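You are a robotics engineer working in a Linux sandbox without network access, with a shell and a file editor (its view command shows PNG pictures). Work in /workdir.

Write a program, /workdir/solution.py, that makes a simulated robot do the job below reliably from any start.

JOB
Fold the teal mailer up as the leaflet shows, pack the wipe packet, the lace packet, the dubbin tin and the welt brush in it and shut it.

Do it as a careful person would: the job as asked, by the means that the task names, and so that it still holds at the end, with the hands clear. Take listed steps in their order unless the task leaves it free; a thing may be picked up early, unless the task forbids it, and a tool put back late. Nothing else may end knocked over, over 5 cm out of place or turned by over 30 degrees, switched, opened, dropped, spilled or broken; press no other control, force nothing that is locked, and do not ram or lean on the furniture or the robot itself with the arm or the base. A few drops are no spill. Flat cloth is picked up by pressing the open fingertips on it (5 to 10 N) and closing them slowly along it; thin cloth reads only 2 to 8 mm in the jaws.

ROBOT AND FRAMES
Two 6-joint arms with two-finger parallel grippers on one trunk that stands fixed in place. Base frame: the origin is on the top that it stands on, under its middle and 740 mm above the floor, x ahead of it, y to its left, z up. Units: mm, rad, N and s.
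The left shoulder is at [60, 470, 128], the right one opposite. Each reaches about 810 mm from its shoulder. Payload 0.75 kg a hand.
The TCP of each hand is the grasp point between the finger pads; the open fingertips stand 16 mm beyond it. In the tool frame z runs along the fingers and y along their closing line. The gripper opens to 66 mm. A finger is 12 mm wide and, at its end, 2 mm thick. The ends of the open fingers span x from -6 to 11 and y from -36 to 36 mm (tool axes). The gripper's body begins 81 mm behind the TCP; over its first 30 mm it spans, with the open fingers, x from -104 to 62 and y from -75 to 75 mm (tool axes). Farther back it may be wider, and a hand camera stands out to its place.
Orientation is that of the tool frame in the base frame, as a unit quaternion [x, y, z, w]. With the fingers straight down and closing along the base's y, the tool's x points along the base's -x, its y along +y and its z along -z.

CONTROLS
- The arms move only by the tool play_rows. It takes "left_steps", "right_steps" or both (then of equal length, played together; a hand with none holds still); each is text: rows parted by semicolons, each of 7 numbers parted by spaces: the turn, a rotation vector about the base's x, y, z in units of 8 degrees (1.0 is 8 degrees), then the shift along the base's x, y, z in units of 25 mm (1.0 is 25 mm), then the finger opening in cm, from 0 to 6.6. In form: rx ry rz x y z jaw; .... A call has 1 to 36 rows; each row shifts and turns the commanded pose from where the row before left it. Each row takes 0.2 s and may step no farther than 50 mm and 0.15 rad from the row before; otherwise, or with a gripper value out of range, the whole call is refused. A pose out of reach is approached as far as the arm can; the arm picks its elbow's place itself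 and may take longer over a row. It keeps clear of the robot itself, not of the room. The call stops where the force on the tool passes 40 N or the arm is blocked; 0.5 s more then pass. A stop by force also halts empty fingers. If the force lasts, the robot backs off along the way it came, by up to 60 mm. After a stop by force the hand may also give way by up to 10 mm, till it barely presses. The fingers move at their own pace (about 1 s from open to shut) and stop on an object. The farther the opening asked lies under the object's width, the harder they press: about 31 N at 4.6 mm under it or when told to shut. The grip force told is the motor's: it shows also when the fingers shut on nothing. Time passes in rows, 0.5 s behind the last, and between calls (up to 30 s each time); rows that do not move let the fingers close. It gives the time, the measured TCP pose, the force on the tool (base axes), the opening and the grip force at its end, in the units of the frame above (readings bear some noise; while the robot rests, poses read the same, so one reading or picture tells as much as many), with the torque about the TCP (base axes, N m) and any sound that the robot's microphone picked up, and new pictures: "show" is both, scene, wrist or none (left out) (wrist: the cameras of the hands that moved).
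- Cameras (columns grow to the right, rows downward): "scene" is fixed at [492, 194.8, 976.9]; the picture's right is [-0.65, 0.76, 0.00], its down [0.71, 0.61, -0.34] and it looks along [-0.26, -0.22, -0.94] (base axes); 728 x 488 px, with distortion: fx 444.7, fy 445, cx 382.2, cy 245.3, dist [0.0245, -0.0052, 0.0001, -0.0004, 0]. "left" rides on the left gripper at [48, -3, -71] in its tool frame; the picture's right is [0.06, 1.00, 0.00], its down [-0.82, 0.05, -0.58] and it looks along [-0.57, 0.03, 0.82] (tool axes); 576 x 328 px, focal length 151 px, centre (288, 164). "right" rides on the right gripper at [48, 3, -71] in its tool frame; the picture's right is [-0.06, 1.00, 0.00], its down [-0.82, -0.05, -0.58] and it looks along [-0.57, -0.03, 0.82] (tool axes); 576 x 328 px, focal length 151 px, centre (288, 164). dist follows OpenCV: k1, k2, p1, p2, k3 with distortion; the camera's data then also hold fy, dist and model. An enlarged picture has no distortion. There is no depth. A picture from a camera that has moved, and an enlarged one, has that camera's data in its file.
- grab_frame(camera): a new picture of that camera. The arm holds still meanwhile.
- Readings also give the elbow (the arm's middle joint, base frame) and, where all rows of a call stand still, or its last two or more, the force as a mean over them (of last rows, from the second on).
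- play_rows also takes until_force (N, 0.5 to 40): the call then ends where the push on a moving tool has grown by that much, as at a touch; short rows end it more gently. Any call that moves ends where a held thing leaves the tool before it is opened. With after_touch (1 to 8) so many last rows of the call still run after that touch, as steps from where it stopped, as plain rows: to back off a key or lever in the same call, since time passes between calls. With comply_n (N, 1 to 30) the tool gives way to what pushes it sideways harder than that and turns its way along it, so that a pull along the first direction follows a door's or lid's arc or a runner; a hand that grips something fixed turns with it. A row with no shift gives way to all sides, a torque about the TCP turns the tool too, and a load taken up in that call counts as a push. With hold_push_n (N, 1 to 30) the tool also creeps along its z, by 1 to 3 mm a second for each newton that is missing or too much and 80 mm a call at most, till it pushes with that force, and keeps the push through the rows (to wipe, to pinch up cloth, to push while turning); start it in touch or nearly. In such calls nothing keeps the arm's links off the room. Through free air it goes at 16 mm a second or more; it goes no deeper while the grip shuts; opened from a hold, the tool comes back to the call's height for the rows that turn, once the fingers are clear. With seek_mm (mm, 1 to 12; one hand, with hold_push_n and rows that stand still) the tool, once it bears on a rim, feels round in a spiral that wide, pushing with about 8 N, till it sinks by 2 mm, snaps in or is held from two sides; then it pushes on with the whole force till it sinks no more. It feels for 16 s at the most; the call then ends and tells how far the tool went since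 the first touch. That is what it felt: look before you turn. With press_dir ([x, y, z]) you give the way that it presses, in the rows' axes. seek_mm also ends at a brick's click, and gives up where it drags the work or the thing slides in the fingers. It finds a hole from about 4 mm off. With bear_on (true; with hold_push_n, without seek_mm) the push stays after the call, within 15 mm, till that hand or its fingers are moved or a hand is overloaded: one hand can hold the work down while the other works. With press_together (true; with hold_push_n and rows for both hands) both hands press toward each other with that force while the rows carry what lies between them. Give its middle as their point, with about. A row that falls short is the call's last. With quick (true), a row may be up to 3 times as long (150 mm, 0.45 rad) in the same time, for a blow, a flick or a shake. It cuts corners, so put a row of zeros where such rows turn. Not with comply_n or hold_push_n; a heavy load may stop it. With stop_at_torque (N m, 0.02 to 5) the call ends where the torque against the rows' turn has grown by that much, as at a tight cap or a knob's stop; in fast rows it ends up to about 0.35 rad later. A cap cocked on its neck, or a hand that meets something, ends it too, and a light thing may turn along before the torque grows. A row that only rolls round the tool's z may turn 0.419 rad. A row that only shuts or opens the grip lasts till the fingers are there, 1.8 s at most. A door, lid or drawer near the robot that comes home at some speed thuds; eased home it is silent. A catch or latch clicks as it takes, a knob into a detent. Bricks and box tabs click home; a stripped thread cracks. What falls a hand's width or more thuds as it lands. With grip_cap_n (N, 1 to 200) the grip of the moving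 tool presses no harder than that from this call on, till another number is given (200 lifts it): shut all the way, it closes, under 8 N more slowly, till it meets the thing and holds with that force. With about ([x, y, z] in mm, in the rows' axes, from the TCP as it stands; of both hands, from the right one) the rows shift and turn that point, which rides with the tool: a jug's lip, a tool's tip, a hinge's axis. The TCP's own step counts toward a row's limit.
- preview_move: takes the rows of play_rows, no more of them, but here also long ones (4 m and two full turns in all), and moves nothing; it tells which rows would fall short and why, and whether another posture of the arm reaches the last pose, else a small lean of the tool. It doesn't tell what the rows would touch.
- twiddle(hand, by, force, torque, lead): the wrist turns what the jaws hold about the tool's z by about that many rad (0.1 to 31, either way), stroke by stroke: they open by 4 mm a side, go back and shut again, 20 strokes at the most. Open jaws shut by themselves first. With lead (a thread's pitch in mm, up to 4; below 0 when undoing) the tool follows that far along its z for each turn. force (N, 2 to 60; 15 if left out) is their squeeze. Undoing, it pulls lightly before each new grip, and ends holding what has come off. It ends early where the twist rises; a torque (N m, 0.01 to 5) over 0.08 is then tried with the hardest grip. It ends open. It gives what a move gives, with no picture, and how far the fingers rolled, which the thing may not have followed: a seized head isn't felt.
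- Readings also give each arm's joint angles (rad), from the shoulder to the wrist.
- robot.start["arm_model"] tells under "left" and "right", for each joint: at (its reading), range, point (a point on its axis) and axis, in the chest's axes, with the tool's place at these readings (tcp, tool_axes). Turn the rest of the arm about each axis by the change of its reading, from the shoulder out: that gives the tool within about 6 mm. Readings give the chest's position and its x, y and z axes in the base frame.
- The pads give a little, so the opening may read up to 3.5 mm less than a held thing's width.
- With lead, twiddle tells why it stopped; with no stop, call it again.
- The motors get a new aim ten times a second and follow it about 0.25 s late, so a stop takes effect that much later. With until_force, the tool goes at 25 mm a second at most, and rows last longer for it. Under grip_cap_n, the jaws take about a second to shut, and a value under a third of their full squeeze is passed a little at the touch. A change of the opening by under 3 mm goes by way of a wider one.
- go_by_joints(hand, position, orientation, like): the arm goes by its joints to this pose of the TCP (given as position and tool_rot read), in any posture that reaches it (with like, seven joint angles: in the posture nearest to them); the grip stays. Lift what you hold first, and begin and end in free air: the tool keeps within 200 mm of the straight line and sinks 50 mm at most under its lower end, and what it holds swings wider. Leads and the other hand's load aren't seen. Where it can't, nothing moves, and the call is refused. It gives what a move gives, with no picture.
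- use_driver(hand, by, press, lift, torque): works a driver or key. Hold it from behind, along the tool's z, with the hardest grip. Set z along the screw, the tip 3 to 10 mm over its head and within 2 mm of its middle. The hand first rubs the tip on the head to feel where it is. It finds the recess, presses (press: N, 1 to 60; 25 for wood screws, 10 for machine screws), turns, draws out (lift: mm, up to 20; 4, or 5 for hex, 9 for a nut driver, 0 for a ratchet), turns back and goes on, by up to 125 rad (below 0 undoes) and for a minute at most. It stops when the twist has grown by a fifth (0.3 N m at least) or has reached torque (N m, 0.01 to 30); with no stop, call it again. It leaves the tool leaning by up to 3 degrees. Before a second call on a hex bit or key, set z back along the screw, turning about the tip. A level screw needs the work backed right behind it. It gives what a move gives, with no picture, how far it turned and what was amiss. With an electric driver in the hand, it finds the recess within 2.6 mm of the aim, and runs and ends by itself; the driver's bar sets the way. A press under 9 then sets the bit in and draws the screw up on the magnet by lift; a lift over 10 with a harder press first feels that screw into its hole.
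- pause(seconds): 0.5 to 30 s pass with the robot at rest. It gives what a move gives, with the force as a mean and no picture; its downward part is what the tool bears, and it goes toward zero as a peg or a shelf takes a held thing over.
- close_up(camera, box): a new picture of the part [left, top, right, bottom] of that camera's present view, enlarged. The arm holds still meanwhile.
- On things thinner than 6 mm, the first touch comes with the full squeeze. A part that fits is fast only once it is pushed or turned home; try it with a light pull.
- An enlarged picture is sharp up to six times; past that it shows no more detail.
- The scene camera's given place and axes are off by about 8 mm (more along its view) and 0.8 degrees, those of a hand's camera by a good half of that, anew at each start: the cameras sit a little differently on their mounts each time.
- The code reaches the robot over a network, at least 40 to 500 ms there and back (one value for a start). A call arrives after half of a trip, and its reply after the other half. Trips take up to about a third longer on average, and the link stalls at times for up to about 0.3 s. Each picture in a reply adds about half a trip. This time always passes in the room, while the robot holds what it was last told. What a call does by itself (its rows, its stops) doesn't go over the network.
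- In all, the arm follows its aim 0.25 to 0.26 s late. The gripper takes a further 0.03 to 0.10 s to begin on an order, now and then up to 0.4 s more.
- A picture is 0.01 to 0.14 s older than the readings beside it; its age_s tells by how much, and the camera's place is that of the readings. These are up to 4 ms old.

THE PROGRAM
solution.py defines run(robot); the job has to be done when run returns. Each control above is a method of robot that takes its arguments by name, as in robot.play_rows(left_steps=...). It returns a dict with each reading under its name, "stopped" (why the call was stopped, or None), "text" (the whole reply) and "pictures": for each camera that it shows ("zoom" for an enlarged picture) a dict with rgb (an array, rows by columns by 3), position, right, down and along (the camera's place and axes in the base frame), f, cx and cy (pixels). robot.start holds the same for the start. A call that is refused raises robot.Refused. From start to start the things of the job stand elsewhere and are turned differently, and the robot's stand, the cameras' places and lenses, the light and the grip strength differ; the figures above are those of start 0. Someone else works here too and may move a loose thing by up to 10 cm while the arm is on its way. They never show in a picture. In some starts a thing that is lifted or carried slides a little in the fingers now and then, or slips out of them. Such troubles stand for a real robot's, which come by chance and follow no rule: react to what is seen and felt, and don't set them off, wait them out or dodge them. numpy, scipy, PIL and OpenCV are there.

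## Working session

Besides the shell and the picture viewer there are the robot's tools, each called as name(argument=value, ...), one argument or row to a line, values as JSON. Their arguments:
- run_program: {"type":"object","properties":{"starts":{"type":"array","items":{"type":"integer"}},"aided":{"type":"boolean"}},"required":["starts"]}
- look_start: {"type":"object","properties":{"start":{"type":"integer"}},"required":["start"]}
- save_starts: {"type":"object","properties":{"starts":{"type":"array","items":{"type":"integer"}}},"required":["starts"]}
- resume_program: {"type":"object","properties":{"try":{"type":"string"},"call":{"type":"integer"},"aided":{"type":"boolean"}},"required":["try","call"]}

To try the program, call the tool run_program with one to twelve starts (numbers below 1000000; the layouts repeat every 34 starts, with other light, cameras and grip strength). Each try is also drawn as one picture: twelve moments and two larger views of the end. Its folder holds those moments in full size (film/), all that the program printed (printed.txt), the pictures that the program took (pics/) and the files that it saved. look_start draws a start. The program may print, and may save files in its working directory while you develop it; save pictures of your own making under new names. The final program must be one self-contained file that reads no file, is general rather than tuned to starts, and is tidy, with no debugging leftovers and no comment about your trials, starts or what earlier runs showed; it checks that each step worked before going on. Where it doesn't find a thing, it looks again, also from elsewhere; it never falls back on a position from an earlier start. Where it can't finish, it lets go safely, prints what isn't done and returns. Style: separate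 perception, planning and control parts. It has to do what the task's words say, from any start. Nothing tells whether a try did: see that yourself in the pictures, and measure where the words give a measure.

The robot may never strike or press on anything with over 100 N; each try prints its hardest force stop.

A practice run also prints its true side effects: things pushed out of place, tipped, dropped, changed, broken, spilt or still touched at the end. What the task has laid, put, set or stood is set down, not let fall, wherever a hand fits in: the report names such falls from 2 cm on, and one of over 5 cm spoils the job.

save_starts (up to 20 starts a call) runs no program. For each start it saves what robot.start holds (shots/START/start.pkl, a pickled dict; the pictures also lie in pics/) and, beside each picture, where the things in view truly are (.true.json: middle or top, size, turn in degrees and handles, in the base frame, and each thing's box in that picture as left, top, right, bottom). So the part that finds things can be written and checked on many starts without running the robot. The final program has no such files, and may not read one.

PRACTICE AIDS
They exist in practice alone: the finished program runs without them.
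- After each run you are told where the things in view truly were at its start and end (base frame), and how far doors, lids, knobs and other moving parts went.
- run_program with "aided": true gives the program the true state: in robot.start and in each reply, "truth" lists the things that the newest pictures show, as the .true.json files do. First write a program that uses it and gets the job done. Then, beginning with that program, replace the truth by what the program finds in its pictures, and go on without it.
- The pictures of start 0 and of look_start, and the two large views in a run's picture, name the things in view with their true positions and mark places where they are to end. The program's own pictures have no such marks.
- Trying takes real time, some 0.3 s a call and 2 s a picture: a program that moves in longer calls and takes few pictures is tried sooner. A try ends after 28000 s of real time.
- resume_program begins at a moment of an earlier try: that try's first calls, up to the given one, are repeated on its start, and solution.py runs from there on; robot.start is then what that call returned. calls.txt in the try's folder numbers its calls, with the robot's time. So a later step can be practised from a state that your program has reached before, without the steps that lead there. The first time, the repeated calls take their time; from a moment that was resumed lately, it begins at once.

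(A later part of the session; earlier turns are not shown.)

run_program(
  starts=[300,301,302,303,304,305,1045,310,314],
  aided=true,
)

```text
start 300: the program ran to its end; ended at 1246 s after 803 calls; force stops 0; side effects: kit laces was dropped, not set down; kit tin was dropped, not set down; lace packet was let fall 8 cm into its place; dubbin tin was let fall 6 cm into its place; picture: runs/077_start300/film.png
truly, at the start (base frame, mm): teal mailer middle [308.0, 58.0, 2.0], turned 75.0 degrees; wipe packet middle [78.0, 319.0, 9.0], turned 136.0 degrees; teal mailer inside top [304.0, 59.0, 3.0], turned 75.0 degrees; lace packet middle [198.0, 358.0, 9.0], turned 178.0 degrees; dubbin tin middle [146.0, -250.0, 9.0], turned 22.0 degrees; welt brush middle [398.0, -198.0, 10.0], turned 121.0 degrees; teal mailer left outer wall middle [276.0, -67.0, 2.0], turned to -0.0 degrees (shut 90.0, open 0.0); teal mailer left wall top middle [268.0, -100.0, 2.0], turned to 0.0 degrees (shut 90.0, open 0.0); teal mailer left inner wall middle [259.0, -132.0, 2.0], turned to 0.0 degrees (shut 90.0, open 0.0); teal mailer left front ear middle [363.0, -82.0, 2.0], turned to -0.0 degrees (shut 90.0, open 0.0); teal mailer left back ear middle [193.0, -38.0, 2.0], turned to 0.0 degrees (shut 90.0, open 0.0); teal mailer front wall middle [395.0, 35.0, 2.0], turned to 0.0 degrees (shut 90.0, open 0.0); teal mailer back wall middle [222.0, 80.0, 2.0], turned to -0.0 degrees (shut 90.0, open 0.0); teal mailer left lid wing middle [108.0, -4.0, 2.0], turned to 0.0 degrees (shut 90.0, open 0.0); teal mailer right back ear middle [253.0, 197.0, 2.0], turned to 0.0 degrees (shut 90.0, open 0.0); teal mailer right wall top middle [349.0, 215.0, 2.0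], turned to 0.0 degrees (shut 90.0, open 0.0)
truly, at the end (base frame, mm): teal mailer middle [172.0, 0.0, 2.0], turned 86.0 degrees; wipe packet middle [163.0, -31.0, 12.0], turned 176.0 degrees; teal mailer inside top [168.0, 0.0, 3.0], turned 86.0 degrees; lace packet middle [178.0, 63.0, 12.0], turned 178.0 degrees; dubbin tin middle [174.0, -167.0, 9.0], turned 19.0 degrees; welt brush middle [165.0, -31.0, 30.0], turned 179.0 degrees; teal mailer right wall top middle [178.0, 95.0, 63.0], turned to 89.0 degrees (shut 90.0, open 0.0); teal mailer left wall top middle [165.0, -95.0, 63.0], turned to 88.8 degrees (shut 90.0, open 0.0); teal mailer left front ear middle [200.0, -97.0, 33.0], turned to 89.5 degrees (shut 90.0, open 0.0); teal mailer right outer wall middle [178.0, 99.0, 32.0], turned to 89.5 degrees (shut 90.0, open 0.0); teal mailer left outer wall middle [165.0, -98.0, 32.0], turned to 89.5 degrees (shut 90.0, open 0.0); teal mailer right front ear middle [213.0, 93.0, 33.0], turned to 89.5 degrees (shut 90.0, open 0.0); teal mailer right lid wing middle [171.0, 88.0, 40.0], turned to 88.9 degrees (shut 90.0, open 0.0); teal mailer right inner wall middle [178.0, 91.0, 33.0], turned to 90.4 degrees (shut 90.0, open 0.0); teal mailer left lid wing middle [159.0, -87.0, 40.0], turned to 88.9 degrees (shut 90.0, open 0.0); teal mailer right back ear middle [143.0, 98.0, 33.0], turned to 89.5 degrees (shut 90.0, open 0.0)
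truly, parts that move: teal mailer left outer wall turns from 90 (shut) to 0 (open) degrees: -0 at the start, -0 to 90 on the way, 89.5 at the end; teal mailer left wall top turns from 90 (shut) to 0 (open) degrees: 0 at the start, 0 to 89.1 on the way, 88.8 at the end; teal mailer left inner wall turns from 90 (shut) to 0 (open) degrees: 0 at the start, 0 to 110.4 on the way, 90.5 at the end; teal mailer left front ear turns from 90 (shut) to 0 (open) degrees: -0 at the start, -77 to 143 on the way, 89.5 at the end; teal mailer left back ear turns from 90 (shut) to 0 (open) degrees: 0 at the start, 0 to 92.4 on the way, 89.5 at the end; teal mailer front wall turns from 90 (shut) to 0 (open) degrees: 0 at the start, 0 to 161 on the way, 85.5 at the end; teal mailer back wall turns from 90 (shut) to 0 (open) degrees: -0 at the start, -0.3 to 88.9 on the way, 84.3 at the end; teal mailer left lid wing turns from 90 (shut) to 0 (open) degrees: 0 at the start, 0 to 92 on the way, 88.9 at the end

start 301: the program ran to its end; ended at 1610 s after 1044 calls; force stops 0; side effects: kit wipes was dropped, not set down; kit laces was dropped, not set down; kit tin was dropped, not set down; kit brush was dropped, not set down; wipe packet was let fall 8 cm into its place; lace packet was let fall 7 cm into its place; picture: runs/077_start301/film.png
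truly, at the start (base frame, mm): teal mailer middle [244.0, -17.0, 2.0], turned 98.0 degrees; wipe packet middle [169.0, 271.0, 9.0], turned 157.0 degrees; teal mailer inside top [240.0, -17.0, 3.0], turned 98.0 degrees; lace packet middle [348.0, 339.0, 9.0], turned 77.0 degrees; dubbin tin middle [361.0, -384.0, 9.0], turned 70.0 degrees; welt brush middle [239.0, -318.0, 10.0], turned -63.0 degrees; teal mailer right front ear middle [315.0, 115.0, 2.0], turned to -0.0 degrees (shut 90.0, open 0.0); teal mailer right outer wall middle [227.0, 111.0, 2.0], turned to -0.0 degrees (shut 90.0, open 0.0); teal mailer front wall middle [333.0, -4.0, 2.0], turned to 0.0 degrees (shut 90.0, open 0.0); teal mailer right wall top middle [222.0, 145.0, 2.0], turned to 0.0 degrees (shut 90.0, open 0.0); teal mailer right inner wall middle [218.0, 178.0, 2.0], turned to 0.0 degrees (shut 90.0, open 0.0); teal mailer left wall top middle [267.0, -178.0, 2.0], turned to 0.0 degrees (shut 90.0, open 0.0); teal mailer left outer wall middle [262.0, -144.0, 2.0], turned to -0.0 degrees (shut 90.0, open 0.0); teal mailer left front ear middle [348.0, -125.0, 2.0], turned to -0.0 degrees (shut 90.0, open 0.0); teal mailer left inner wall middle [271.0, -211.0, 2.0], turned to 0.0 degrees (shut 90.0, open 0.0); teal mailer right back ear middle [141.0, 91.0, 2.0], turned to 0.0 degrees (shut 90.0, open 0.0)
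truly, at the end (base frame, mm): wipe packet middle [168.0, 157.0, 9.0], turned 178.0 degrees; lace packet middle [168.0, 123.0, 20.0], turned -2.0 degrees; welt brush middle [136.0, -278.0, 10.0], turned 12.0 degrees; teal mailer left wall top middle [161.0, -96.0, 63.0], turned to 88.1 degrees (shut 90.0, open 0.0); teal mailer right wall top middle [170.0, 94.0, 63.0], turned to 88.3 degrees (shut 90.0, open 0.0); teal mailer left front ear middle [197.0, -98.0, 33.0], turned to 89.5 degrees (shut 90.0, open 0.0); teal mailer left outer wall middle [161.0, -100.0, 32.0], turned to 89.5 degrees (shut 90.0, open 0.0); teal mailer right outer wall middle [170.0, 97.0, 32.0], turned to 89.5 degrees (shut 90.0, open 0.0); teal mailer right front ear middle [205.0, 92.0, 33.0], turned to 89.5 degrees (shut 90.0, open 0.0); teal mailer left lid wing middle [155.0, -88.0, 39.0], turned to 88.9 degrees (shut 90.0, open 0.0); teal mailer left inner wall middle [162.0, -93.0, 33.0], turned to 91.3 degrees (shut 90.0, open 0.0); teal mailer right lid wing middle [162.0, 86.0, 39.0], turned to 88.9 degrees (shut 90.0, open 0.0); teal mailer right inner wall middle [170.0, 90.0, 33.0], turned to 91.1 degrees (shut 90.0, open 0.0); teal mailer right back ear middle [134.0, 95.0, 33.0], turned to 89.5 degrees (shut 90.0, open 0.0); teal mailer left back ear middle [126.0, -95.0, 33.0], turned to 89.5 degrees (shut 90.0, open 0.0); teal mailer lid middle [158.0, -1.0, 62.0], turned to 96.3 degrees (shut 90.0, open 0.0)
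truly, parts that move: teal mailer right front ear turns from 90 (shut) to 0 (open) degrees: -0 at the start, -77.2 to 134.5 on the way, 89.5 at the end; teal mailer right outer wall turns from 90 (shut) to 0 (open) degrees: -0 at the start, -0 to 90.3 on the way, 89.5 at the end; teal mailer front wall turns from 90 (shut) to 0 (open) degrees: 0 at the start, 0 to 161 on the way, 85.4 at the end; teal mailer right wall top turns from 90 (shut) to 0 (open) degrees: 0 at the start, 0 to 92.2 on the way, 88.3 at the end; teal mailer right inner wall turns from 90 (shut) to 0 (open) degrees: 0 at the start, 0 to 111 on the way, 91.1 at the end; teal mailer left wall top turns from 90 (shut) to 0 (open) degrees: 0 at the start, 0 to 88.5 on the way, 88.1 at the end; teal mailer left outer wall turns from 90 (shut) to 0 (open) degrees: -0 at the start, -0 to 90 on the way, 89.5 at the end; teal mailer left front ear turns from 90 (shut) to 0 (open) degrees: -0 at the start, -77.2 to 140 on the way, 89.5 at the end

start 302: the program ran to its end; ended at 1558 s after 915 calls; force stops 0; side effects: kit wipes was dropped, not set down; kit laces was dropped, not set down; kit brush was dropped, not set down; wipe packet was let fall 8 cm into its place; lace packet was let fall 8 cm into its place; welt brush was let fall 8 cm into its place; picture: runs/077_start302/film.png
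truly, at the start (base frame, mm): teal mailer middle [271.0, -25.0, 2.0], turned 67.0 degrees; wipe packet middle [193.0, 244.0, 9.0], turned -153.0 degrees; teal mailer inside top [267.0, -24.0, 3.0], turned 67.0 degrees; lace packet middle [270.0, 376.0, 9.0], turned -27.0 degrees; dubbin tin middle [50.0, -204.0, 9.0], turned -74.0 degrees; welt brush middle [192.0, -307.0, 10.0], turned -14.0 degrees; teal mailer right inner wall middle [347.0, 156.0, 2.0], turned to 0.0 degrees (shut 90.0, open 0.0); teal mailer right wall top middle [334.0, 125.0, 2.0], turned to 0.0 degrees (shut 90.0, open 0.0); teal mailer right outer wall middle [321.0, 94.0, 2.0], turned to -0.0 degrees (shut 90.0, open 0.0); teal mailer right front ear middle [399.0, 52.0, 2.0], turned to -0.0 degrees (shut 90.0, open 0.0); teal mailer left front ear middle [305.0, -171.0, 2.0], turned to -0.0 degrees (shut 90.0, open 0.0); teal mailer front wall middle [353.0, -60.0, 2.0], turned to 0.0 degrees (shut 90.0, open 0.0); teal mailer right back ear middle [237.0, 121.0, 2.0], turned to 0.0 degrees (shut 90.0, open 0.0); teal mailer left outer wall middle [220.0, -144.0, 2.0], turned to -0.0 degrees (shut 90.0, open 0.0); teal mailer left wall top middle [207.0, -175.0, 2.0], turned to 0.0 degrees (shut 90.0, open 0.0); teal mailer left inner wall middle [194.0, -206.0, 2.0], turned to 0.0 degrees (shut 90.0, open 0.0)
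truly, at the end (base frame, mm): teal mailer middle [180.0, -1.0, 2.0], turned 83.0 degrees; lace packet middle [179.0, 162.0, 9.0], turned -1.0 degrees; welt brush middle [174.0, -121.0, 10.0], turned -3.0 degrees; teal mailer right wall top middle [192.0, 93.0, 63.0], turned to 88.3 degrees (shut 90.0, open 0.0); teal mailer left wall top middle [168.0, -96.0, 63.0], turned to 88.2 degrees (shut 90.0, open 0.0); teal mailer left front ear middle [203.0, -100.0, 33.0], turned to 89.5 degrees (shut 90.0, open 0.0); teal mailer right outer wall middle [192.0, 96.0, 32.0], turned to 89.5 degrees (shut 90.0, open 0.0); teal mailer left outer wall middle [167.0, -99.0, 32.0], turned to 89.5 degrees (shut 90.0, open 0.0); teal mailer right back ear middle [156.0, 97.0, 33.0], turned to 89.5 degrees (shut 90.0, open 0.0); teal mailer right inner wall middle [191.0, 89.0, 33.0], turned to 91.0 degrees (shut 90.0, open 0.0); teal mailer right front ear middle [227.0, 89.0, 33.0], turned to 89.5 degrees (shut 90.0, open 0.0); teal mailer left lid wing middle [162.0, -87.0, 40.0], turned to 88.9 degrees (shut 90.0, open 0.0); teal mailer left inner wall middle [168.0, -92.0, 33.0], turned to 91.1 degrees (shut 90.0, open 0.0); teal mailer left back ear middle [132.0, -91.0, 33.0], turned to 89.5 degrees (shut 90.0, open 0.0); teal mailer lid middle [172.0, 0.0, 62.0], turned to 95.8 degrees (shut 90.0, open 0.0); teal mailer tuck flap middle [232.0, -8.0, 35.0], turned to 82.6 degrees (shut 90.0, open 0.0)
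truly, parts that move: teal mailer right inner wall turns from 90 (shut) to 0 (open) degrees: 0 at the start, 0 to 109.2 on the way, 91 at the end; teal mailer right wall top turns from 90 (shut) to 0 (open) degrees: 0 at the start, 0 to 88.6 on the way, 88.3 at the end; teal mailer right outer wall turns from 90 (shut) to 0 (open) degrees: -0 at the start, -0 to 90.1 on the way, 89.5 at the end; teal mailer right front ear turns from 90 (shut) to 0 (open) degrees: -0 at the start, -77.3 to 143.4 on the way, 89.5 at the end; teal mailer left front ear turns from 90 (shut) to 0 (open) degrees: -0 at the start, -77.3 to 142.9 on the way, 89.5 at the end; teal mailer front wall turns from 90 (shut) to 0 (open) degrees: 0 at the start, 0 to 161.1 on the way, 85.2 at the end; teal mailer right back ear turns from 90 (shut) to 0 (open) degrees: 0 at the start, 0 to 89.7 on the way, 89.5 at the end; teal mailer left outer wall turns from 90 (shut) to 0 (open) degrees: -0 at the start, -0 to 90 on the way, 89.5 at the end

start 303: the program ran to its end; ended at 1322 s after 946 calls; force stops 0; side effects: kit wipes was dropped, not set down; kit laces was dropped, not set down; kit tin was dropped, not set down; kit brush was dropped, not set down; wipe packet was let fall 6 cm into its place; lace packet was let fall 6 cm into its place; picture: runs/077_start303/film.png
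truly, at the start (base frame, mm): teal mailer middle [232.0, 52.0, 2.0], turned 77.0 degrees; wipe packet middle [196.0, 391.0, 9.0], turned -129.0 degrees; teal mailer inside top [228.0, 53.0, 3.0], turned 77.0 degrees; lace packet middle [307.0, 376.0, 9.0], turned 51.0 degrees; dubbin tin middle [240.0, -291.0, 9.0], turned 13.0 degrees; welt brush middle [123.0, -341.0, 10.0], turned 153.0 degrees; teal mailer left front ear middle [290.0, -86.0, 2.0], turned to -0.0 degrees (shut 90.0, open 0.0); teal mailer front wall middle [319.0, 32.0, 2.0], turned to 0.0 degrees (shut 90.0, open 0.0); teal mailer right inner wall middle [277.0, 243.0, 2.0], turned to 0.0 degrees (shut 90.0, open 0.0); teal mailer left outer wall middle [203.0, -73.0, 2.0], turned to -0.0 degrees (shut 90.0, open 0.0); teal mailer right wall top middle [269.0, 211.0, 2.0], turned to 0.0 degrees (shut 90.0, open 0.0); teal mailer left wall top middle [195.0, -106.0, 2.0], turned to 0.0 degrees (shut 90.0, open 0.0); teal mailer right outer wall middle [262.0, 178.0, 2.0], turned to -0.0 degrees (shut 90.0, open 0.0); teal mailer right front ear middle [346.0, 150.0, 2.0], turned to -0.0 degrees (shut 90.0, open 0.0); teal mailer left inner wall middle [187.0, -139.0, 2.0], turned to 0.0 degrees (shut 90.0, open 0.0); teal mailer right back ear middle [174.0, 190.0, 2.0], turned to 0.0 degrees (shut 90.0, open 0.0)
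truly, at the end (base frame, mm): teal mailer middle [172.0, -5.0, 2.0], turned 82.0 degrees; dubbin tin middle [165.0, -125.0, 27.0], turned -5.0 degrees; welt brush middle [180.0, -161.0, 10.0], turned -156.0 degrees; teal mailer left wall top middle [158.0, -99.0, 63.0], turned to 88.9 degrees (shut 90.0, open 0.0); teal mailer right wall top middle [185.0, 89.0, 63.0], turned to 89.2 degrees (shut 90.0, open 0.0); teal mailer left front ear middle [193.0, -104.0, 33.0], turned to 89.5 degrees (shut 90.0, open 0.0); teal mailer left outer wall middle [158.0, -103.0, 32.0], turned to 89.5 degrees (shut 90.0, open 0.0); teal mailer left lid wing middle [153.0, -91.0, 41.0], turned to 88.9 degrees (shut 90.0, open 0.0); teal mailer left inner wall middle [159.0, -96.0, 33.0], turned to 90.4 degrees (shut 90.0, open 0.0); teal mailer right outer wall middle [185.0, 92.0, 32.0], turned to 89.5 degrees (shut 90.0, open 0.0); teal mailer right lid wing middle [178.0, 82.0, 41.0], turned to 88.9 degrees (shut 90.0, open 0.0); teal mailer right back ear middle [149.0, 94.0, 33.0], turned to 89.5 degrees (shut 90.0, open 0.0); teal mailer right inner wall middle [184.0, 85.0, 33.0], turned to 90.1 degrees (shut 90.0, open 0.0); teal mailer right front ear middle [220.0, 84.0, 33.0], turned to 89.5 degrees (shut 90.0, open 0.0); teal mailer left back ear middle [123.0, -94.0, 33.0], turned to 89.5 degrees (shut 90.0, open 0.0); teal mailer lid middle [164.0, -4.0, 63.0], turned to 94.7 degrees (shut 90.0, open 0.0)
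truly, parts that move: teal mailer left front ear turns from 90 (shut) to 0 (open) degrees: -0 at the start, -76.7 to 134.2 on the way, 89.5 at the end; teal mailer front wall turns from 90 (shut) to 0 (open) degrees: 0 at the start, 0 to 160.9 on the way, 85 at the end; teal mailer right inner wall turns from 90 (shut) to 0 (open) degrees: 0 at the start, 0 to 108.4 on the way, 90.1 at the end; teal mailer left outer wall turns from 90 (shut) to 0 (open) degrees: -0 at the start, -0.5 to 90 on the way, 89.5 at the end; teal mailer right wall top turns from 90 (shut) to 0 (open) degrees: 0 at the start, 0 to 97.8 on the way, 89.2 at the end; teal mailer left wall top turns from 90 (shut) to 0 (open) degrees: 0 at the start, 0 to 89.2 on the way, 88.9 at the end; teal mailer right outer wall turns from 90 (shut) to 0 (open) degrees: -0 at the start, -0.2 to 90 on the way, 89.5 at the end; teal mailer right front ear turns from 90 (shut) to 0 (open) degrees: -0 at the start, -76.7 to 129.9 on the way, 89.5 at the end

start 304: the program ran to its end; ended at 1137 s after 808 calls; force stops 0; side effects: kit wipes was dropped, not set down; kit tin was dropped, not set down; kit brush was dropped, not set down; wipe packet was let fall 6 cm into its place; dubbin tin was let fall 6 cm into its place; welt brush was let fall 7 cm into its place; picture: runs/077_start304/film.png
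truly, at the start (base frame, mm): teal mailer middle [200.0, -22.0, 2.0], turned 102.0 degrees; wipe packet middle [29.0, 184.0, 9.0], turned -30.0 degrees; teal mailer inside top [196.0, -23.0, 3.0], turned 102.0 degrees; lace packet middle [256.0, 279.0, 9.0], turned 171.0 degrees; dubbin tin middle [274.0, -329.0, 9.0], turned -58.0 degrees; welt brush middle [85.0, -275.0, 10.0], turned -55.0 degrees; teal mailer right front ear middle [261.0, 115.0, 2.0], turned to -0.0 degrees (shut 90.0, open 0.0); teal mailer front wall middle [287.0, -3.0, 2.0], turned to 0.0 degrees (shut 90.0, open 0.0); teal mailer right outer wall middle [173.0, 104.0, 2.0], turned to -0.0 degrees (shut 90.0, open 0.0); teal mailer left inner wall middle [242.0, -214.0, 2.0], turned to 0.0 degrees (shut 90.0, open 0.0); teal mailer left front ear middle [312.0, -122.0, 2.0], turned to -0.0 degrees (shut 90.0, open 0.0); teal mailer right wall top middle [166.0, 137.0, 2.0], turned to 0.0 degrees (shut 90.0, open 0.0); teal mailer left wall top middle [234.0, -181.0, 2.0], turned to 0.0 degrees (shut 90.0, open 0.0); teal mailer right inner wall middle [159.0, 170.0, 2.0], turned to 0.0 degrees (shut 90.0, open 0.0); teal mailer left outer wall middle [227.0, -148.0, 2.0], turned to -0.0 degrees (shut 90.0, open 0.0); teal mailer right back ear middle [88.0, 78.0, 2.0], turned to 0.0 degrees (shut 90.0, open 0.0)
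truly, at the end (base frame, mm): teal mailer middle [177.0, 2.0, 2.0], turned 80.0 degrees; wipe packet middle [187.0, 79.0, 27.0], turned -10.0 degrees; teal mailer inside top [173.0, 2.0, 3.0], turned 80.0 degrees; lace packet middle [165.0, 13.0, 12.0], turned 178.0 degrees; dubbin tin middle [183.0, -35.0, 12.0], turned -68.0 degrees; welt brush middle [158.0, -71.0, 15.0], turned -10.0 degrees; teal mailer right wall top middle [193.0, 95.0, 63.0], turned to 88.4 degrees (shut 90.0, open 0.0); teal mailer left wall top middle [160.0, -92.0, 63.0], turned to 85.5 degrees (shut 90.0, open 0.0); teal mailer right lid wing middle [189.0, 88.0, 52.0], turned to 88.6 degrees (shut 90.0, open 0.0); teal mailer left front ear middle [195.0, -98.0, 33.0], turned to 89.5 degrees (shut 90.0, open 0.0); teal mailer left lid wing middle [158.0, -84.0, 52.0], turned to 87.8 degrees (shut 90.0, open 0.0); teal mailer right outer wall middle [194.0, 99.0, 32.0], turned to 89.5 degrees (shut 90.0, open 0.0); teal mailer right back ear middle [158.0, 102.0, 33.0], turned to 89.5 degrees (shut 90.0, open 0.0); teal mailer right inner wall middle [193.0, 92.0, 33.0], turned to 91.0 degrees (shut 90.0, open 0.0); teal mailer left outer wall middle [159.0, -95.0, 32.0], turned to 89.6 degrees (shut 90.0, open 0.0); teal mailer right front ear middle [228.0, 89.0, 33.0], turned to 89.5 degrees (shut 90.0, open 0.0)
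truly, parts that move: teal mailer right front ear turns from 90 (shut) to 0 (open) degrees: -0 at the start, -77.6 to 130.8 on the way, 89.5 at the end; teal mailer front wall turns from 90 (shut) to 0 (open) degrees: 0 at the start, 0 to 161.1 on the way, 85.1 at the end; teal mailer right outer wall turns from 90 (shut) to 0 (open) degrees: -0 at the start, -0.1 to 90.2 on the way, 89.5 at the end; teal mailer left inner wall turns from 90 (shut) to 0 (open) degrees: 0 at the start, 0 to 111.2 on the way, 94.4 at the end; teal mailer left front ear turns from 90 (shut) to 0 (open) degrees: -0 at the start, -77.6 to 143.7 on the way, 89.5 at the end; teal mailer right wall top turns from 90 (shut) to 0 (open) degrees: 0 at the start, 0 to 96.7 on the way, 88.4 at the end; teal mailer left wall top turns from 90 (shut) to 0 (open) degrees: 0 at the start, 0 to 88.4 on the way, 85.5 at the end; teal mailer right inner wall turns from 90 (shut) to 0 (open) degrees: 0 at the start, 0 to 108.1 on the way, 91 at the end

start 305: the program ran to its end; ended at 1293 s after 935 calls; force stops 0; side effects: kit wipes was dropped, not set down; kit laces was dropped, not set down; kit tin was dropped, not set down; kit brush was dropped, not set down; wipe packet was let fall 8 cm into its place; lace packet was let fall 6 cm into its place; picture: runs/077_start305/film.png
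truly, at the start (base frame, mm): teal mailer middle [197.0, 7.0, 2.0], turned 77.0 degrees; wipe packet middle [261.0, 357.0, 9.0], turned 62.0 degrees; teal mailer inside top [193.0, 8.0, 3.0], turned 77.0 degrees; lace packet middle [114.0, 284.0, 9.0], turned 151.0 degrees; dubbin tin middle [240.0, -284.0, 9.0], turned -75.0 degrees; welt brush middle [0.0, -309.0, 10.0], turned 116.0 degrees; teal mailer right front ear middle [311.0, 105.0, 2.0], turned to -0.0 degrees (shut 90.0, open 0.0); teal mailer left front ear middle [256.0, -131.0, 2.0], turned to -0.0 degrees (shut 90.0, open 0.0); teal mailer front wall middle [284.0, -13.0, 2.0], turned to 0.0 degrees (shut 90.0, open 0.0); teal mailer right outer wall middle [227.0, 133.0, 2.0], turned to -0.0 degrees (shut 90.0, open 0.0); teal mailer right wall top middle [234.0, 166.0, 2.0], turned to 0.0 degrees (shut 90.0, open 0.0); teal mailer left outer wall middle [168.0, -118.0, 2.0], turned to -0.0 degrees (shut 90.0, open 0.0); teal mailer right inner wall middle [242.0, 198.0, 2.0], turned to 0.0 degrees (shut 90.0, open 0.0); teal mailer left wall top middle [160.0, -151.0, 2.0], turned to 0.0 degrees (shut 90.0, open 0.0); teal mailer left inner wall middle [153.0, -184.0, 2.0], turned to 0.0 degrees (shut 90.0, open 0.0); teal mailer right back ear middle [139.0, 145.0, 2.0], turned to 0.0 degrees (shut 90.0, open 0.0)
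truly, at the end (base frame, mm): teal mailer middle [175.0, 0.0, 2.0], turned 85.0 degrees; wipe packet middle [173.0, 170.0, 9.0], turned -2.0 degrees; welt brush middle [168.0, -119.0, 13.0], turned 2.0 degrees; teal mailer left wall top middle [166.0, -95.0, 63.0], turned to 88.1 degrees (shut 90.0, open 0.0); teal mailer right wall top middle [184.0, 95.0, 63.0], turned to 88.4 degrees (shut 90.0, open 0.0); teal mailer left front ear middle [201.0, -98.0, 33.0], turned to 89.5 degrees (shut 90.0, open 0.0); teal mailer left outer wall middle [165.0, -98.0, 32.0], turned to 89.5 degrees (shut 90.0, open 0.0); teal mailer right outer wall middle [184.0, 98.0, 32.0], turned to 89.5 degrees (shut 90.0, open 0.0); teal mailer left lid wing middle [160.0, -87.0, 39.0], turned to 88.9 degrees (shut 90.0, open 0.0); teal mailer left inner wall middle [166.0, -91.0, 33.0], turned to 91.2 degrees (shut 90.0, open 0.0); teal mailer right front ear middle [219.0, 91.0, 33.0], turned to 89.5 degrees (shut 90.0, open 0.0); teal mailer right inner wall middle [183.0, 91.0, 33.0], turned to 90.9 degrees (shut 90.0, open 0.0); teal mailer right back ear middle [148.0, 98.0, 33.0], turned to 89.5 degrees (shut 90.0, open 0.0); teal mailer left back ear middle [130.0, -92.0, 33.0], turned to 89.5 degrees (shut 90.0, open 0.0); teal mailer lid middle [167.0, 0.0, 62.0], turned to 96.1 degrees (shut 90.0, open 0.0); teal mailer tuck flap middle [227.0, -5.0, 35.0], turned to 82.2 degrees (shut 90.0, open 0.0)
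truly, parts that move: teal mailer right front ear turns from 90 (shut) to 0 (open) degrees: -0 at the start, -76.8 to 140.8 on the way, 89.5 at the end; teal mailer left front ear turns from 90 (shut) to 0 (open) degrees: -0 at the start, -76.8 to 133.6 on the way, 89.5 at the end; teal mailer front wall turns from 90 (shut) to 0 (open) degrees: 0 at the start, 0 to 161 on the way, 84.2 at the end; teal mailer right outer wall turns from 90 (shut) to 0 (open) degrees: -0 at the start, -0 to 90 on the way, 89.5 at the end; teal mailer right wall top turns from 90 (shut) to 0 (open) degrees: 0 at the start, 0 to 95 on the way, 88.4 at the end; teal mailer left outer wall turns from 90 (shut) to 0 (open) degrees: -0 at the start, -0 to 90 on the way, 89.5 at the end; teal mailer right inner wall turns from 90 (shut) to 0 (open) degrees: 0 at the start, 0 to 110.8 on the way, 90.9 at the end; teal mailer left wall top turns from 90 (shut) to 0 (open) degrees: 0 at the start, 0 to 88.7 on the way, 88.1 at the end

start 1045: the program ran to its end; ended at 932 s after 588 calls; force stops 0; side effects: none; picture: runs/077_start1045/film.png
truly, at the start (base frame, mm): teal mailer middle [159.0, 8.0, 2.0], turned 85.0 degrees; wipe packet middle [18.0, 321.0, 9.0], turned 59.0 degrees; teal mailer inside top [155.0, 8.0, 3.0], turned 85.0 degrees; lace packet middle [296.0, 229.0, 9.0], turned 95.0 degrees; dubbin tin middle [111.0, -315.0, 9.0], turned 145.0 degrees; welt brush middle [277.0, -338.0, 10.0], turned 0.0 degrees; teal mailer right front ear middle [256.0, 121.0, 2.0], turned to -0.0 degrees (shut 90.0, open 0.0); teal mailer left front ear middle [237.0, -120.0, 2.0], turned to -0.0 degrees (shut 90.0, open 0.0); teal mailer front wall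 middle [247.0, 0.0, 2.0], turned to 0.0 degrees (shut 90.0, open 0.0); teal mailer right outer wall middle [169.0, 136.0, 2.0], turned to -0.0 degrees (shut 90.0, open 0.0); teal mailer right wall top middle [172.0, 170.0, 2.0], turned to 0.0 degrees (shut 90.0, open 0.0); teal mailer right inner wall middle [174.0, 203.0, 2.0], turned to 0.0 degrees (shut 90.0, open 0.0); teal mailer left outer wall middle [148.0, -121.0, 2.0], turned to -0.0 degrees (shut 90.0, open 0.0); teal mailer left wall top middle [145.0, -155.0, 2.0], turned to 0.0 degrees (shut 90.0, open 0.0); teal mailer left inner wall middle [143.0, -188.0, 2.0], turned to 0.0 degrees (shut 90.0, open 0.0); teal mailer right back ear middle [80.0, 135.0, 2.0], turned to 0.0 degrees (shut 90.0, open 0.0)
truly, at the end (base frame, mm): teal mailer middle [180.0, 1.0, 2.0], turned 86.0 degrees; teal mailer inside top [176.0, 1.0, 3.0], turned 86.0 degrees; lace packet middle [178.0, 31.0, 12.0], turned 177.0 degrees; welt brush middle [176.0, 31.0, 30.0], turned -3.0 degrees; teal mailer left wall top middle [174.0, -94.0, 63.0], turned to 88.8 degrees (shut 90.0, open 0.0); teal mailer right wall top middle [186.0, 96.0, 63.0], turned to 89.1 degrees (shut 90.0, open 0.0); teal mailer left front ear middle [209.0, -96.0, 33.0], turned to 89.5 degrees (shut 90.0, open 0.0); teal mailer left outer wall middle [174.0, -97.0, 32.0], turned to 89.5 degrees (shut 90.0, open 0.0); teal mailer right outer wall middle [186.0, 99.0, 32.0], turned to 89.5 degrees (shut 90.0, open 0.0); teal mailer left lid wing middle [168.0, -86.0, 39.0], turned to 88.9 degrees (shut 90.0, open 0.0); teal mailer right front ear middle [221.0, 94.0, 33.0], turned to 89.5 degrees (shut 90.0, open 0.0); teal mailer left inner wall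 middle [174.0, -90.0, 33.0], turned to 90.6 degrees (shut 90.0, open 0.0); teal mailer right inner wall middle [186.0, 92.0, 33.0], turned to 90.2 degrees (shut 90.0, open 0.0); teal mailer right back ear middle [150.0, 98.0, 33.0], turned to 89.5 degrees (shut 90.0, open 0.0); teal mailer left back ear middle [138.0, -92.0, 33.0], turned to 89.5 degrees (shut 90.0, open 0.0); teal mailer lid middle [172.0, 1.0, 62.0], turned to 96.1 degrees (shut 90.0, open 0.0)
truly, parts that move: teal mailer right front ear turns from 90 (shut) to 0 (open) degrees: -0 at the start, -76.9 to 141.8 on the way, 89.5 at the end; teal mailer left front ear turns from 90 (shut) to 0 (open) degrees: -0 at the start, -76.9 to 132.7 on the way, 89.5 at the end; teal mailer front wall turns from 90 (shut) to 0 (open) degrees: 0 at the start, 0 to 161 on the way, 85.2 at the end; teal mailer right outer wall turns from 90 (shut) to 0 (open) degrees: -0 at the start, -0 to 90.4 on the way, 89.5 at the end; teal mailer right wall top turns from 90 (shut) to 0 (open) degrees: 0 at the start, 0 to 97.6 on the way, 89.1 at the end; teal mailer right inner wall turns from 90 (shut) to 0 (open) degrees: 0 at the start, 0 to 104.3 on the way, 90.2 at the end; teal mailer left outer wall turns from 90 (shut) to 0 (open) degrees: -0 at the start, -0.1 to 90.3 on the way, 89.5 at the end; teal mailer left wall top turns from 90 (shut) to 0 (open) degrees: 0 at the start, 0 to 89 on the way, 88.8 at the end

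start 310: the program ran to its end; ended at 1068 s after 584 calls; force stops 0; side effects: none; picture: runs/077_start310/film.png
truly, at the start (base frame, mm): teal mailer middle [276.0, -26.0, 2.0], turned 79.0 degrees; wipe packet middle [125.0, 261.0, 9.0], turned 140.0 degrees; teal mailer inside top [272.0, -25.0, 3.0], turned 79.0 degrees; lace packet middle [288.0, 295.0, 9.0], turned 145.0 degrees; dubbin tin middle [311.0, -313.0, 9.0], turned -9.0 degrees; welt brush middle [91.0, -290.0, 10.0], turned -165.0 degrees; teal mailer right outer wall middle [301.0, 101.0, 2.0], turned to -0.0 degrees (shut 90.0, open 0.0); teal mailer right wall top middle [308.0, 134.0, 2.0], turned to 0.0 degrees (shut 90.0, open 0.0); teal mailer right inner wall middle [314.0, 166.0, 2.0], turned to 0.0 degrees (shut 90.0, open 0.0); teal mailer right front ear middle [386.0, 76.0, 2.0], turned to -0.0 degrees (shut 90.0, open 0.0); teal mailer left front ear middle [339.0, -162.0, 2.0], turned to -0.0 degrees (shut 90.0, open 0.0); teal mailer right back ear middle [213.0, 110.0, 2.0], turned to 0.0 degrees (shut 90.0, open 0.0); teal mailer left outer wall middle [251.0, -153.0, 2.0], turned to -0.0 degrees (shut 90.0, open 0.0); teal mailer front wall middle [363.0, -43.0, 2.0], turned to 0.0 degrees (shut 90.0, open 0.0); teal mailer left wall top middle [244.0, -186.0, 2.0], turned to 0.0 degrees (shut 90.0, open 0.0); teal mailer left inner wall middle [238.0, -218.0, 2.0], turned to 0.0 degrees (shut 90.0, open 0.0)
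truly, at the end (base frame, mm): teal mailer middle [175.0, 5.0, 2.0], turned 83.0 degrees; wipe packet middle [168.0, -26.0, 12.0], turned 173.0 degrees; teal mailer inside top [171.0, 6.0, 3.0], turned 83.0 degrees; lace packet middle [174.0, 34.0, 12.0], turned 173.0 degrees; teal mailer right wall top middle [187.0, 100.0, 63.0], turned to 89.2 degrees (shut 90.0, open 0.0); teal mailer left wall top middle [163.0, -89.0, 63.0], turned to 88.9 degrees (shut 90.0, open 0.0); teal mailer right outer wall middle [187.0, 103.0, 32.0], turned to 89.5 degrees (shut 90.0, open 0.0); teal mailer right lid wing middle [179.0, 93.0, 39.0], turned to 88.9 degrees (shut 90.0, open 0.0); teal mailer right back ear middle [151.0, 104.0, 33.0], turned to 89.5 degrees (shut 90.0, open 0.0); teal mailer right inner wall middle [186.0, 96.0, 33.0], turned to 90.1 degrees (shut 90.0, open 0.0); teal mailer left front ear middle [197.0, -94.0, 32.0], turned to 89.5 degrees (shut 90.0, open 0.0); teal mailer right front ear middle [221.0, 95.0, 32.0], turned to 89.5 degrees (shut 90.0, open 0.0); teal mailer left outer wall middle [163.0, -93.0, 32.0], turned to 89.5 degrees (shut 90.0, open 0.0); teal mailer left lid wing middle [157.0, -81.0, 39.0], turned to 88.9 degrees (shut 90.0, open 0.0); teal mailer left inner wall middle [163.0, -86.0, 33.0], turned to 90.4 degrees (shut 90.0, open 0.0); teal mailer left back ear middle [127.0, -85.0, 33.0], turned to 89.5 degrees (shut 90.0, open 0.0)
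truly, parts that move: teal mailer right outer wall turns from 90 (shut) to 0 (open) degrees: -0 at the start, -0.1 to 90.3 on the way, 89.5 at the end; teal mailer right wall top turns from 90 (shut) to 0 (open) degrees: 0 at the start, 0 to 98.3 on the way, 89.2 at the end; teal mailer right inner wall turns from 90 (shut) to 0 (open) degrees: 0 at the start, 0 to 99.7 on the way, 90.1 at the end; teal mailer right front ear turns from 90 (shut) to 0 (open) degrees: -0 at the start, -78.7 to 136.1 on the way, 89.5 at the end; teal mailer left front ear turns from 90 (shut) to 0 (open) degrees: -0 at the start, -78.8 to 131.9 on the way, 89.5 at the end; teal mailer right back ear turns from 90 (shut) to 0 (open) degrees: 0 at the start, 0 to 89.9 on the way, 89.5 at the end; teal mailer left outer wall turns from 90 (shut) to 0 (open) degrees: -0 at the start, -0.1 to 90.3 on the way, 89.5 at the end; teal mailer front wall turns from 90 (shut) to 0 (open) degrees: 0 at the start, 0 to 161.8 on the way, 86.4 at the end

start 314: the program ran to its end; ended at 1108 s after 683 calls; force stops 0; side effects: none; picture: runs/077_start314/film.png
truly, at the start (base frame, mm): teal mailer middle [214.0, -49.0, 2.0], turned 68.0 degrees; wipe packet middle [59.0, 326.0, 9.0], turned 19.0 degrees; teal mailer inside top [210.0, -48.0, 3.0], turned 68.0 degrees; lace packet middle [202.0, 250.0, 9.0], turned 145.0 degrees; dubbin tin middle [236.0, -498.0, 9.0], turned -13.0 degrees; welt brush middle [239.0, -286.0, 10.0], turned -176.0 degrees; teal mailer right front ear middle [342.0, 29.0, 2.0], turned to -0.0 degrees (shut 90.0, open 0.0); teal mailer right outer wall middle [263.0, 70.0, 2.0], turned to -0.0 degrees (shut 90.0, open 0.0); teal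 mailer right wall top middle [276.0, 101.0, 2.0], turned to 0.0 degrees (shut 90.0, open 0.0); teal mailer right inner wall middle [289.0, 132.0, 2.0], turned to 0.0 degrees (shut 90.0, open 0.0); teal mailer front wall middle [297.0, -83.0, 2.0], turned to 0.0 degrees (shut 90.0, open 0.0); teal mailer left front ear middle [250.0, -195.0, 2.0], turned to -0.0 degrees (shut 90.0, open 0.0); teal mailer right back ear middle [179.0, 96.0, 2.0], turned to 0.0 degrees (shut 90.0, open 0.0); teal mailer back wall middle [131.0, -15.0, 2.0], turned to -0.0 degrees (shut 90.0, open 0.0); teal mailer left outer wall middle [165.0, -169.0, 2.0], turned to -0.0 degrees (shut 90.0, open 0.0); teal mailer left wall top middle [152.0, -200.0, 2.0], turned to 0.0 degrees (shut 90.0, open 0.0)
truly, at the end (base frame, mm): teal mailer middle [183.0, 6.0, 2.0], turned 85.0 degrees; wipe packet middle [173.0, -23.0, 12.0], turned -5.0 degrees; teal mailer inside top [179.0, 6.0, 3.0], turned 85.0 degrees; lace packet middle [182.0, 38.0, 12.0], turned 175.0 degrees; teal mailer right wall top middle [191.0, 101.0, 63.0], turned to 88.0 degrees (shut 90.0, open 0.0); teal mailer left wall top middle [174.0, -89.0, 63.0], turned to 87.9 degrees (shut 90.0, open 0.0); teal mailer left front ear middle [209.0, -92.0, 33.0], turned to 89.5 degrees (shut 90.0, open 0.0); teal mailer right outer wall middle [192.0, 104.0, 32.0], turned to 89.5 degrees (shut 90.0, open 0.0); teal mailer left outer wall middle [173.0, -92.0, 32.0], turned to 89.5 degrees (shut 90.0, open 0.0); teal mailer right back ear middle [156.0, 104.0, 33.0], turned to 89.5 degrees (shut 90.0, open 0.0); teal mailer right inner wall middle [191.0, 97.0, 33.0], turned to 91.3 degrees (shut 90.0, open 0.0); teal mailer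 right front ear middle [227.0, 97.0, 33.0], turned to 89.5 degrees (shut 90.0, open 0.0); teal mailer left inner wall middle [174.0, -85.0, 33.0], turned to 91.5 degrees (shut 90.0, open 0.0); teal mailer left lid wing middle [167.0, -80.0, 39.0], turned to 88.9 degrees (shut 90.0, open 0.0); teal mailer left back ear middle [138.0, -85.0, 33.0], turned to 89.5 degrees (shut 90.0, open 0.0); teal mailer lid middle [175.0, 7.0, 61.0], turned to 96.6 degrees (shut 90.0, open 0.0)
truly, parts that move: teal mailer right front ear turns from 90 (shut) to 0 (open) degrees: -0 at the start, -77.1 to 131.3 on the way, 89.5 at the end; teal mailer right outer wall turns from 90 (shut) to 0 (open) degrees: -0 at the start, -0.1 to 90.4 on the way, 89.5 at the end; teal mailer right wall top turns from 90 (shut) to 0 (open) degrees: 0 at the start, 0 to 89.2 on the way, 88 at the end; teal mailer right inner wall turns from 90 (shut) to 0 (open) degrees: 0 at the start, 0 to 110.2 on the way, 91.3 at the end; teal mailer front wall turns from 90 (shut) to 0 (open) degrees: 0 at the start, 0 to 161 on the way, 85.1 at the end; teal mailer left front ear turns from 90 (shut) to 0 (open) degrees: -0 at the start, -77.1 to 145 on the way, 89.5 at the end; teal mailer right back ear turns from 90 (shut) to 0 (open) degrees: 0 at the start, 0 to 90 on the way, 89.5 at the end; teal mailer back wall turns from 90 (shut) to 0 (open) degrees: -0 at the start, -0.8 to 88.5 on the way, 84.2 at the end
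```

```bash
cd /workdir; for d in runs/077_*; do echo == $d; grep -vE "^ |^STEP|^END|test drop" $d/log.txt | sed -E 's/(b|f)ear[+-]=[0-9]+ //g; s/(inner|outer|top)[+-]=[0-9]+ //g' | cut -c1-120 | uniq -c | sed 's/^ *//'; done
```

```text
== runs/077_start1045
1 DONE #588 back=84 front=85 lid=96 tuck=82 wing+=89 wing-=89
== runs/077_start300
1 TESTDROP wipe packet 135 -> (-3 134 9) tilt 0 yaw -179.0 view 136
1 TESTDROP lace packet 60 -> (3 63 12) tilt 0 yaw -178.0 view 154
1 TESTDROP dubbin tin -100 -> (0 -166 9) tilt 180 yaw 19.0 view 164
3 pack the dubbin tin: the dubbin tin is not in sight
1 SKIPPED pack the dubbin tin
1 TESTDROP welt brush -30 -> (-4 -31 30) tilt 0 yaw -177.0 view 230
1 DONE #803 back=84 front=86 lid=96 tuck=82 wing+=89 wing-=89
== runs/077_start301
1 TESTDROP wipe packet 110 -> (-2 110 91) tilt 0 yaw 179.0 view 147
3 pack the wipe packet: the wipe packet is not in sight
1 SKIPPED pack the wipe packet
1 TESTDROP lace packet 125 -> (-3 122 19) tilt 40 yaw 0.0 view 213
3 pack the lace packet: the lace packet is not in sight
1 SKIPPED pack the lace packet
1 TESTDROP dubbin tin -70 -> (-7 -30 12) tilt 180 yaw -82.0 view 279
3 pack the dubbin tin: the dubbin tin is not in sight
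1 SKIPPED pack the dubbin tin
1 TESTDROP welt brush -95 -> (-37 -277 10) tilt 180 yaw 12.0 view 345
3 pack the welt brush: the welt brush is not in sight
1 SKIPPED pack the welt brush
1 DONE #1044 back=84 front=85 lid=96 tuck=82 wing+=89 wing-=89
== runs/077_start302
1 TESTDROP wipe packet 60 -> (5 57 12) tilt 0 yaw 178.0 view 137
1 TESTDROP lace packet 100 -> (6 162 9) tilt 180 yaw -1.0 view 147
3 pack the lace packet: the lace packet is not where it was
1 SKIPPED pack the lace packet
1 TESTDROP dubbin tin -130 -> (-4 -133 9) tilt 0 yaw -113.0 view 216
1 TESTDROP welt brush -115 -> (2 -117 10) tilt 0 yaw 5.0 view 232
3 pack the welt brush: the welt brush is not where it was
1 SKIPPED pack the welt brush
1 DONE #915 back=84 front=85 lid=96 tuck=83 wing+=89 wing-=89
== runs/077_start303
1 make room: stopped in row 2 (right hand): the held thing left the tool; the commanded pose is now the measured one
1 fold the front wall: the front wall stayed flat
1 TESTDROP wipe packet 95 -> (0 46 12) tilt 180 yaw 180.0 view 154
1 TESTDROP lace packet 40 -> (1 37 29) tilt 0 yaw 1.0 view 164
1 TESTDROP dubbin tin -115 -> (1 -117 27) tilt 83 yaw 6.0 view 174
3 pack the dubbin tin: the dubbin tin is not in sight
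1 SKIPPED pack the dubbin tin
1 TESTDROP welt brush -135 -> (11 -160 10) tilt 180 yaw -156.0 view 242
3 pack the welt brush: the welt brush is not in sight
1 SKIPPED pack the welt brush
1 DONE #946 back=84 front=85 lid=95 tuck=83 wing+=89 wing-=89
== runs/077_start304
1 TESTDROP wipe packet 80 -> (3 62 27) tilt 90 yaw 1.0 view 144
1 pack the lace packet: stopped in row 14 (left hand): the held thing left the tool; the commanded pose is now the measure
1 TESTDROP dubbin tin -40 -> (4 -42 29) tilt 0 yaw -60.0 view 168
1 TESTDROP welt brush -70 -> (-5 -78 13) tilt 0 yaw 0.0 view 180
4 shut the lid: the lid does not go all the way down
1 GAVE UP at 18 shut the lid
== runs/077_start305
1 TESTDROP wipe packet 120 -> (1 171 9) tilt 180 yaw -2.0 view 136
3 pack the wipe packet: the wipe packet is not where it was
1 SKIPPED pack the wipe packet
1 TESTDROP lace packet 85 -> (2 47 12) tilt 180 yaw -178.0 view 187
1 TESTDROP dubbin tin -88 -> (1 -44 12) tilt 180 yaw 91.0 view 197
3 pack the dubbin tin: the dubbin tin is not in sight
1 SKIPPED pack the dubbin tin
1 TESTDROP welt brush -105 -> (-3 -116 13) tilt 72 yaw 5.0 view 263
3 pack the welt brush: the welt brush is not in sight
1 SKIPPED pack the welt brush
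1 DONE #935 back=84 front=84 lid=96 tuck=82 wing+=89 wing-=89
== runs/077_start310
1 DONE #584 back=84 front=86 lid=96 tuck=82 wing+=89 wing-=89
== runs/077_start314
1 pack the lace packet: the lace packet is not where it was
1 DONE #683 back=84 front=85 lid=97 tuck=82 wing+=89 wing-=89
```

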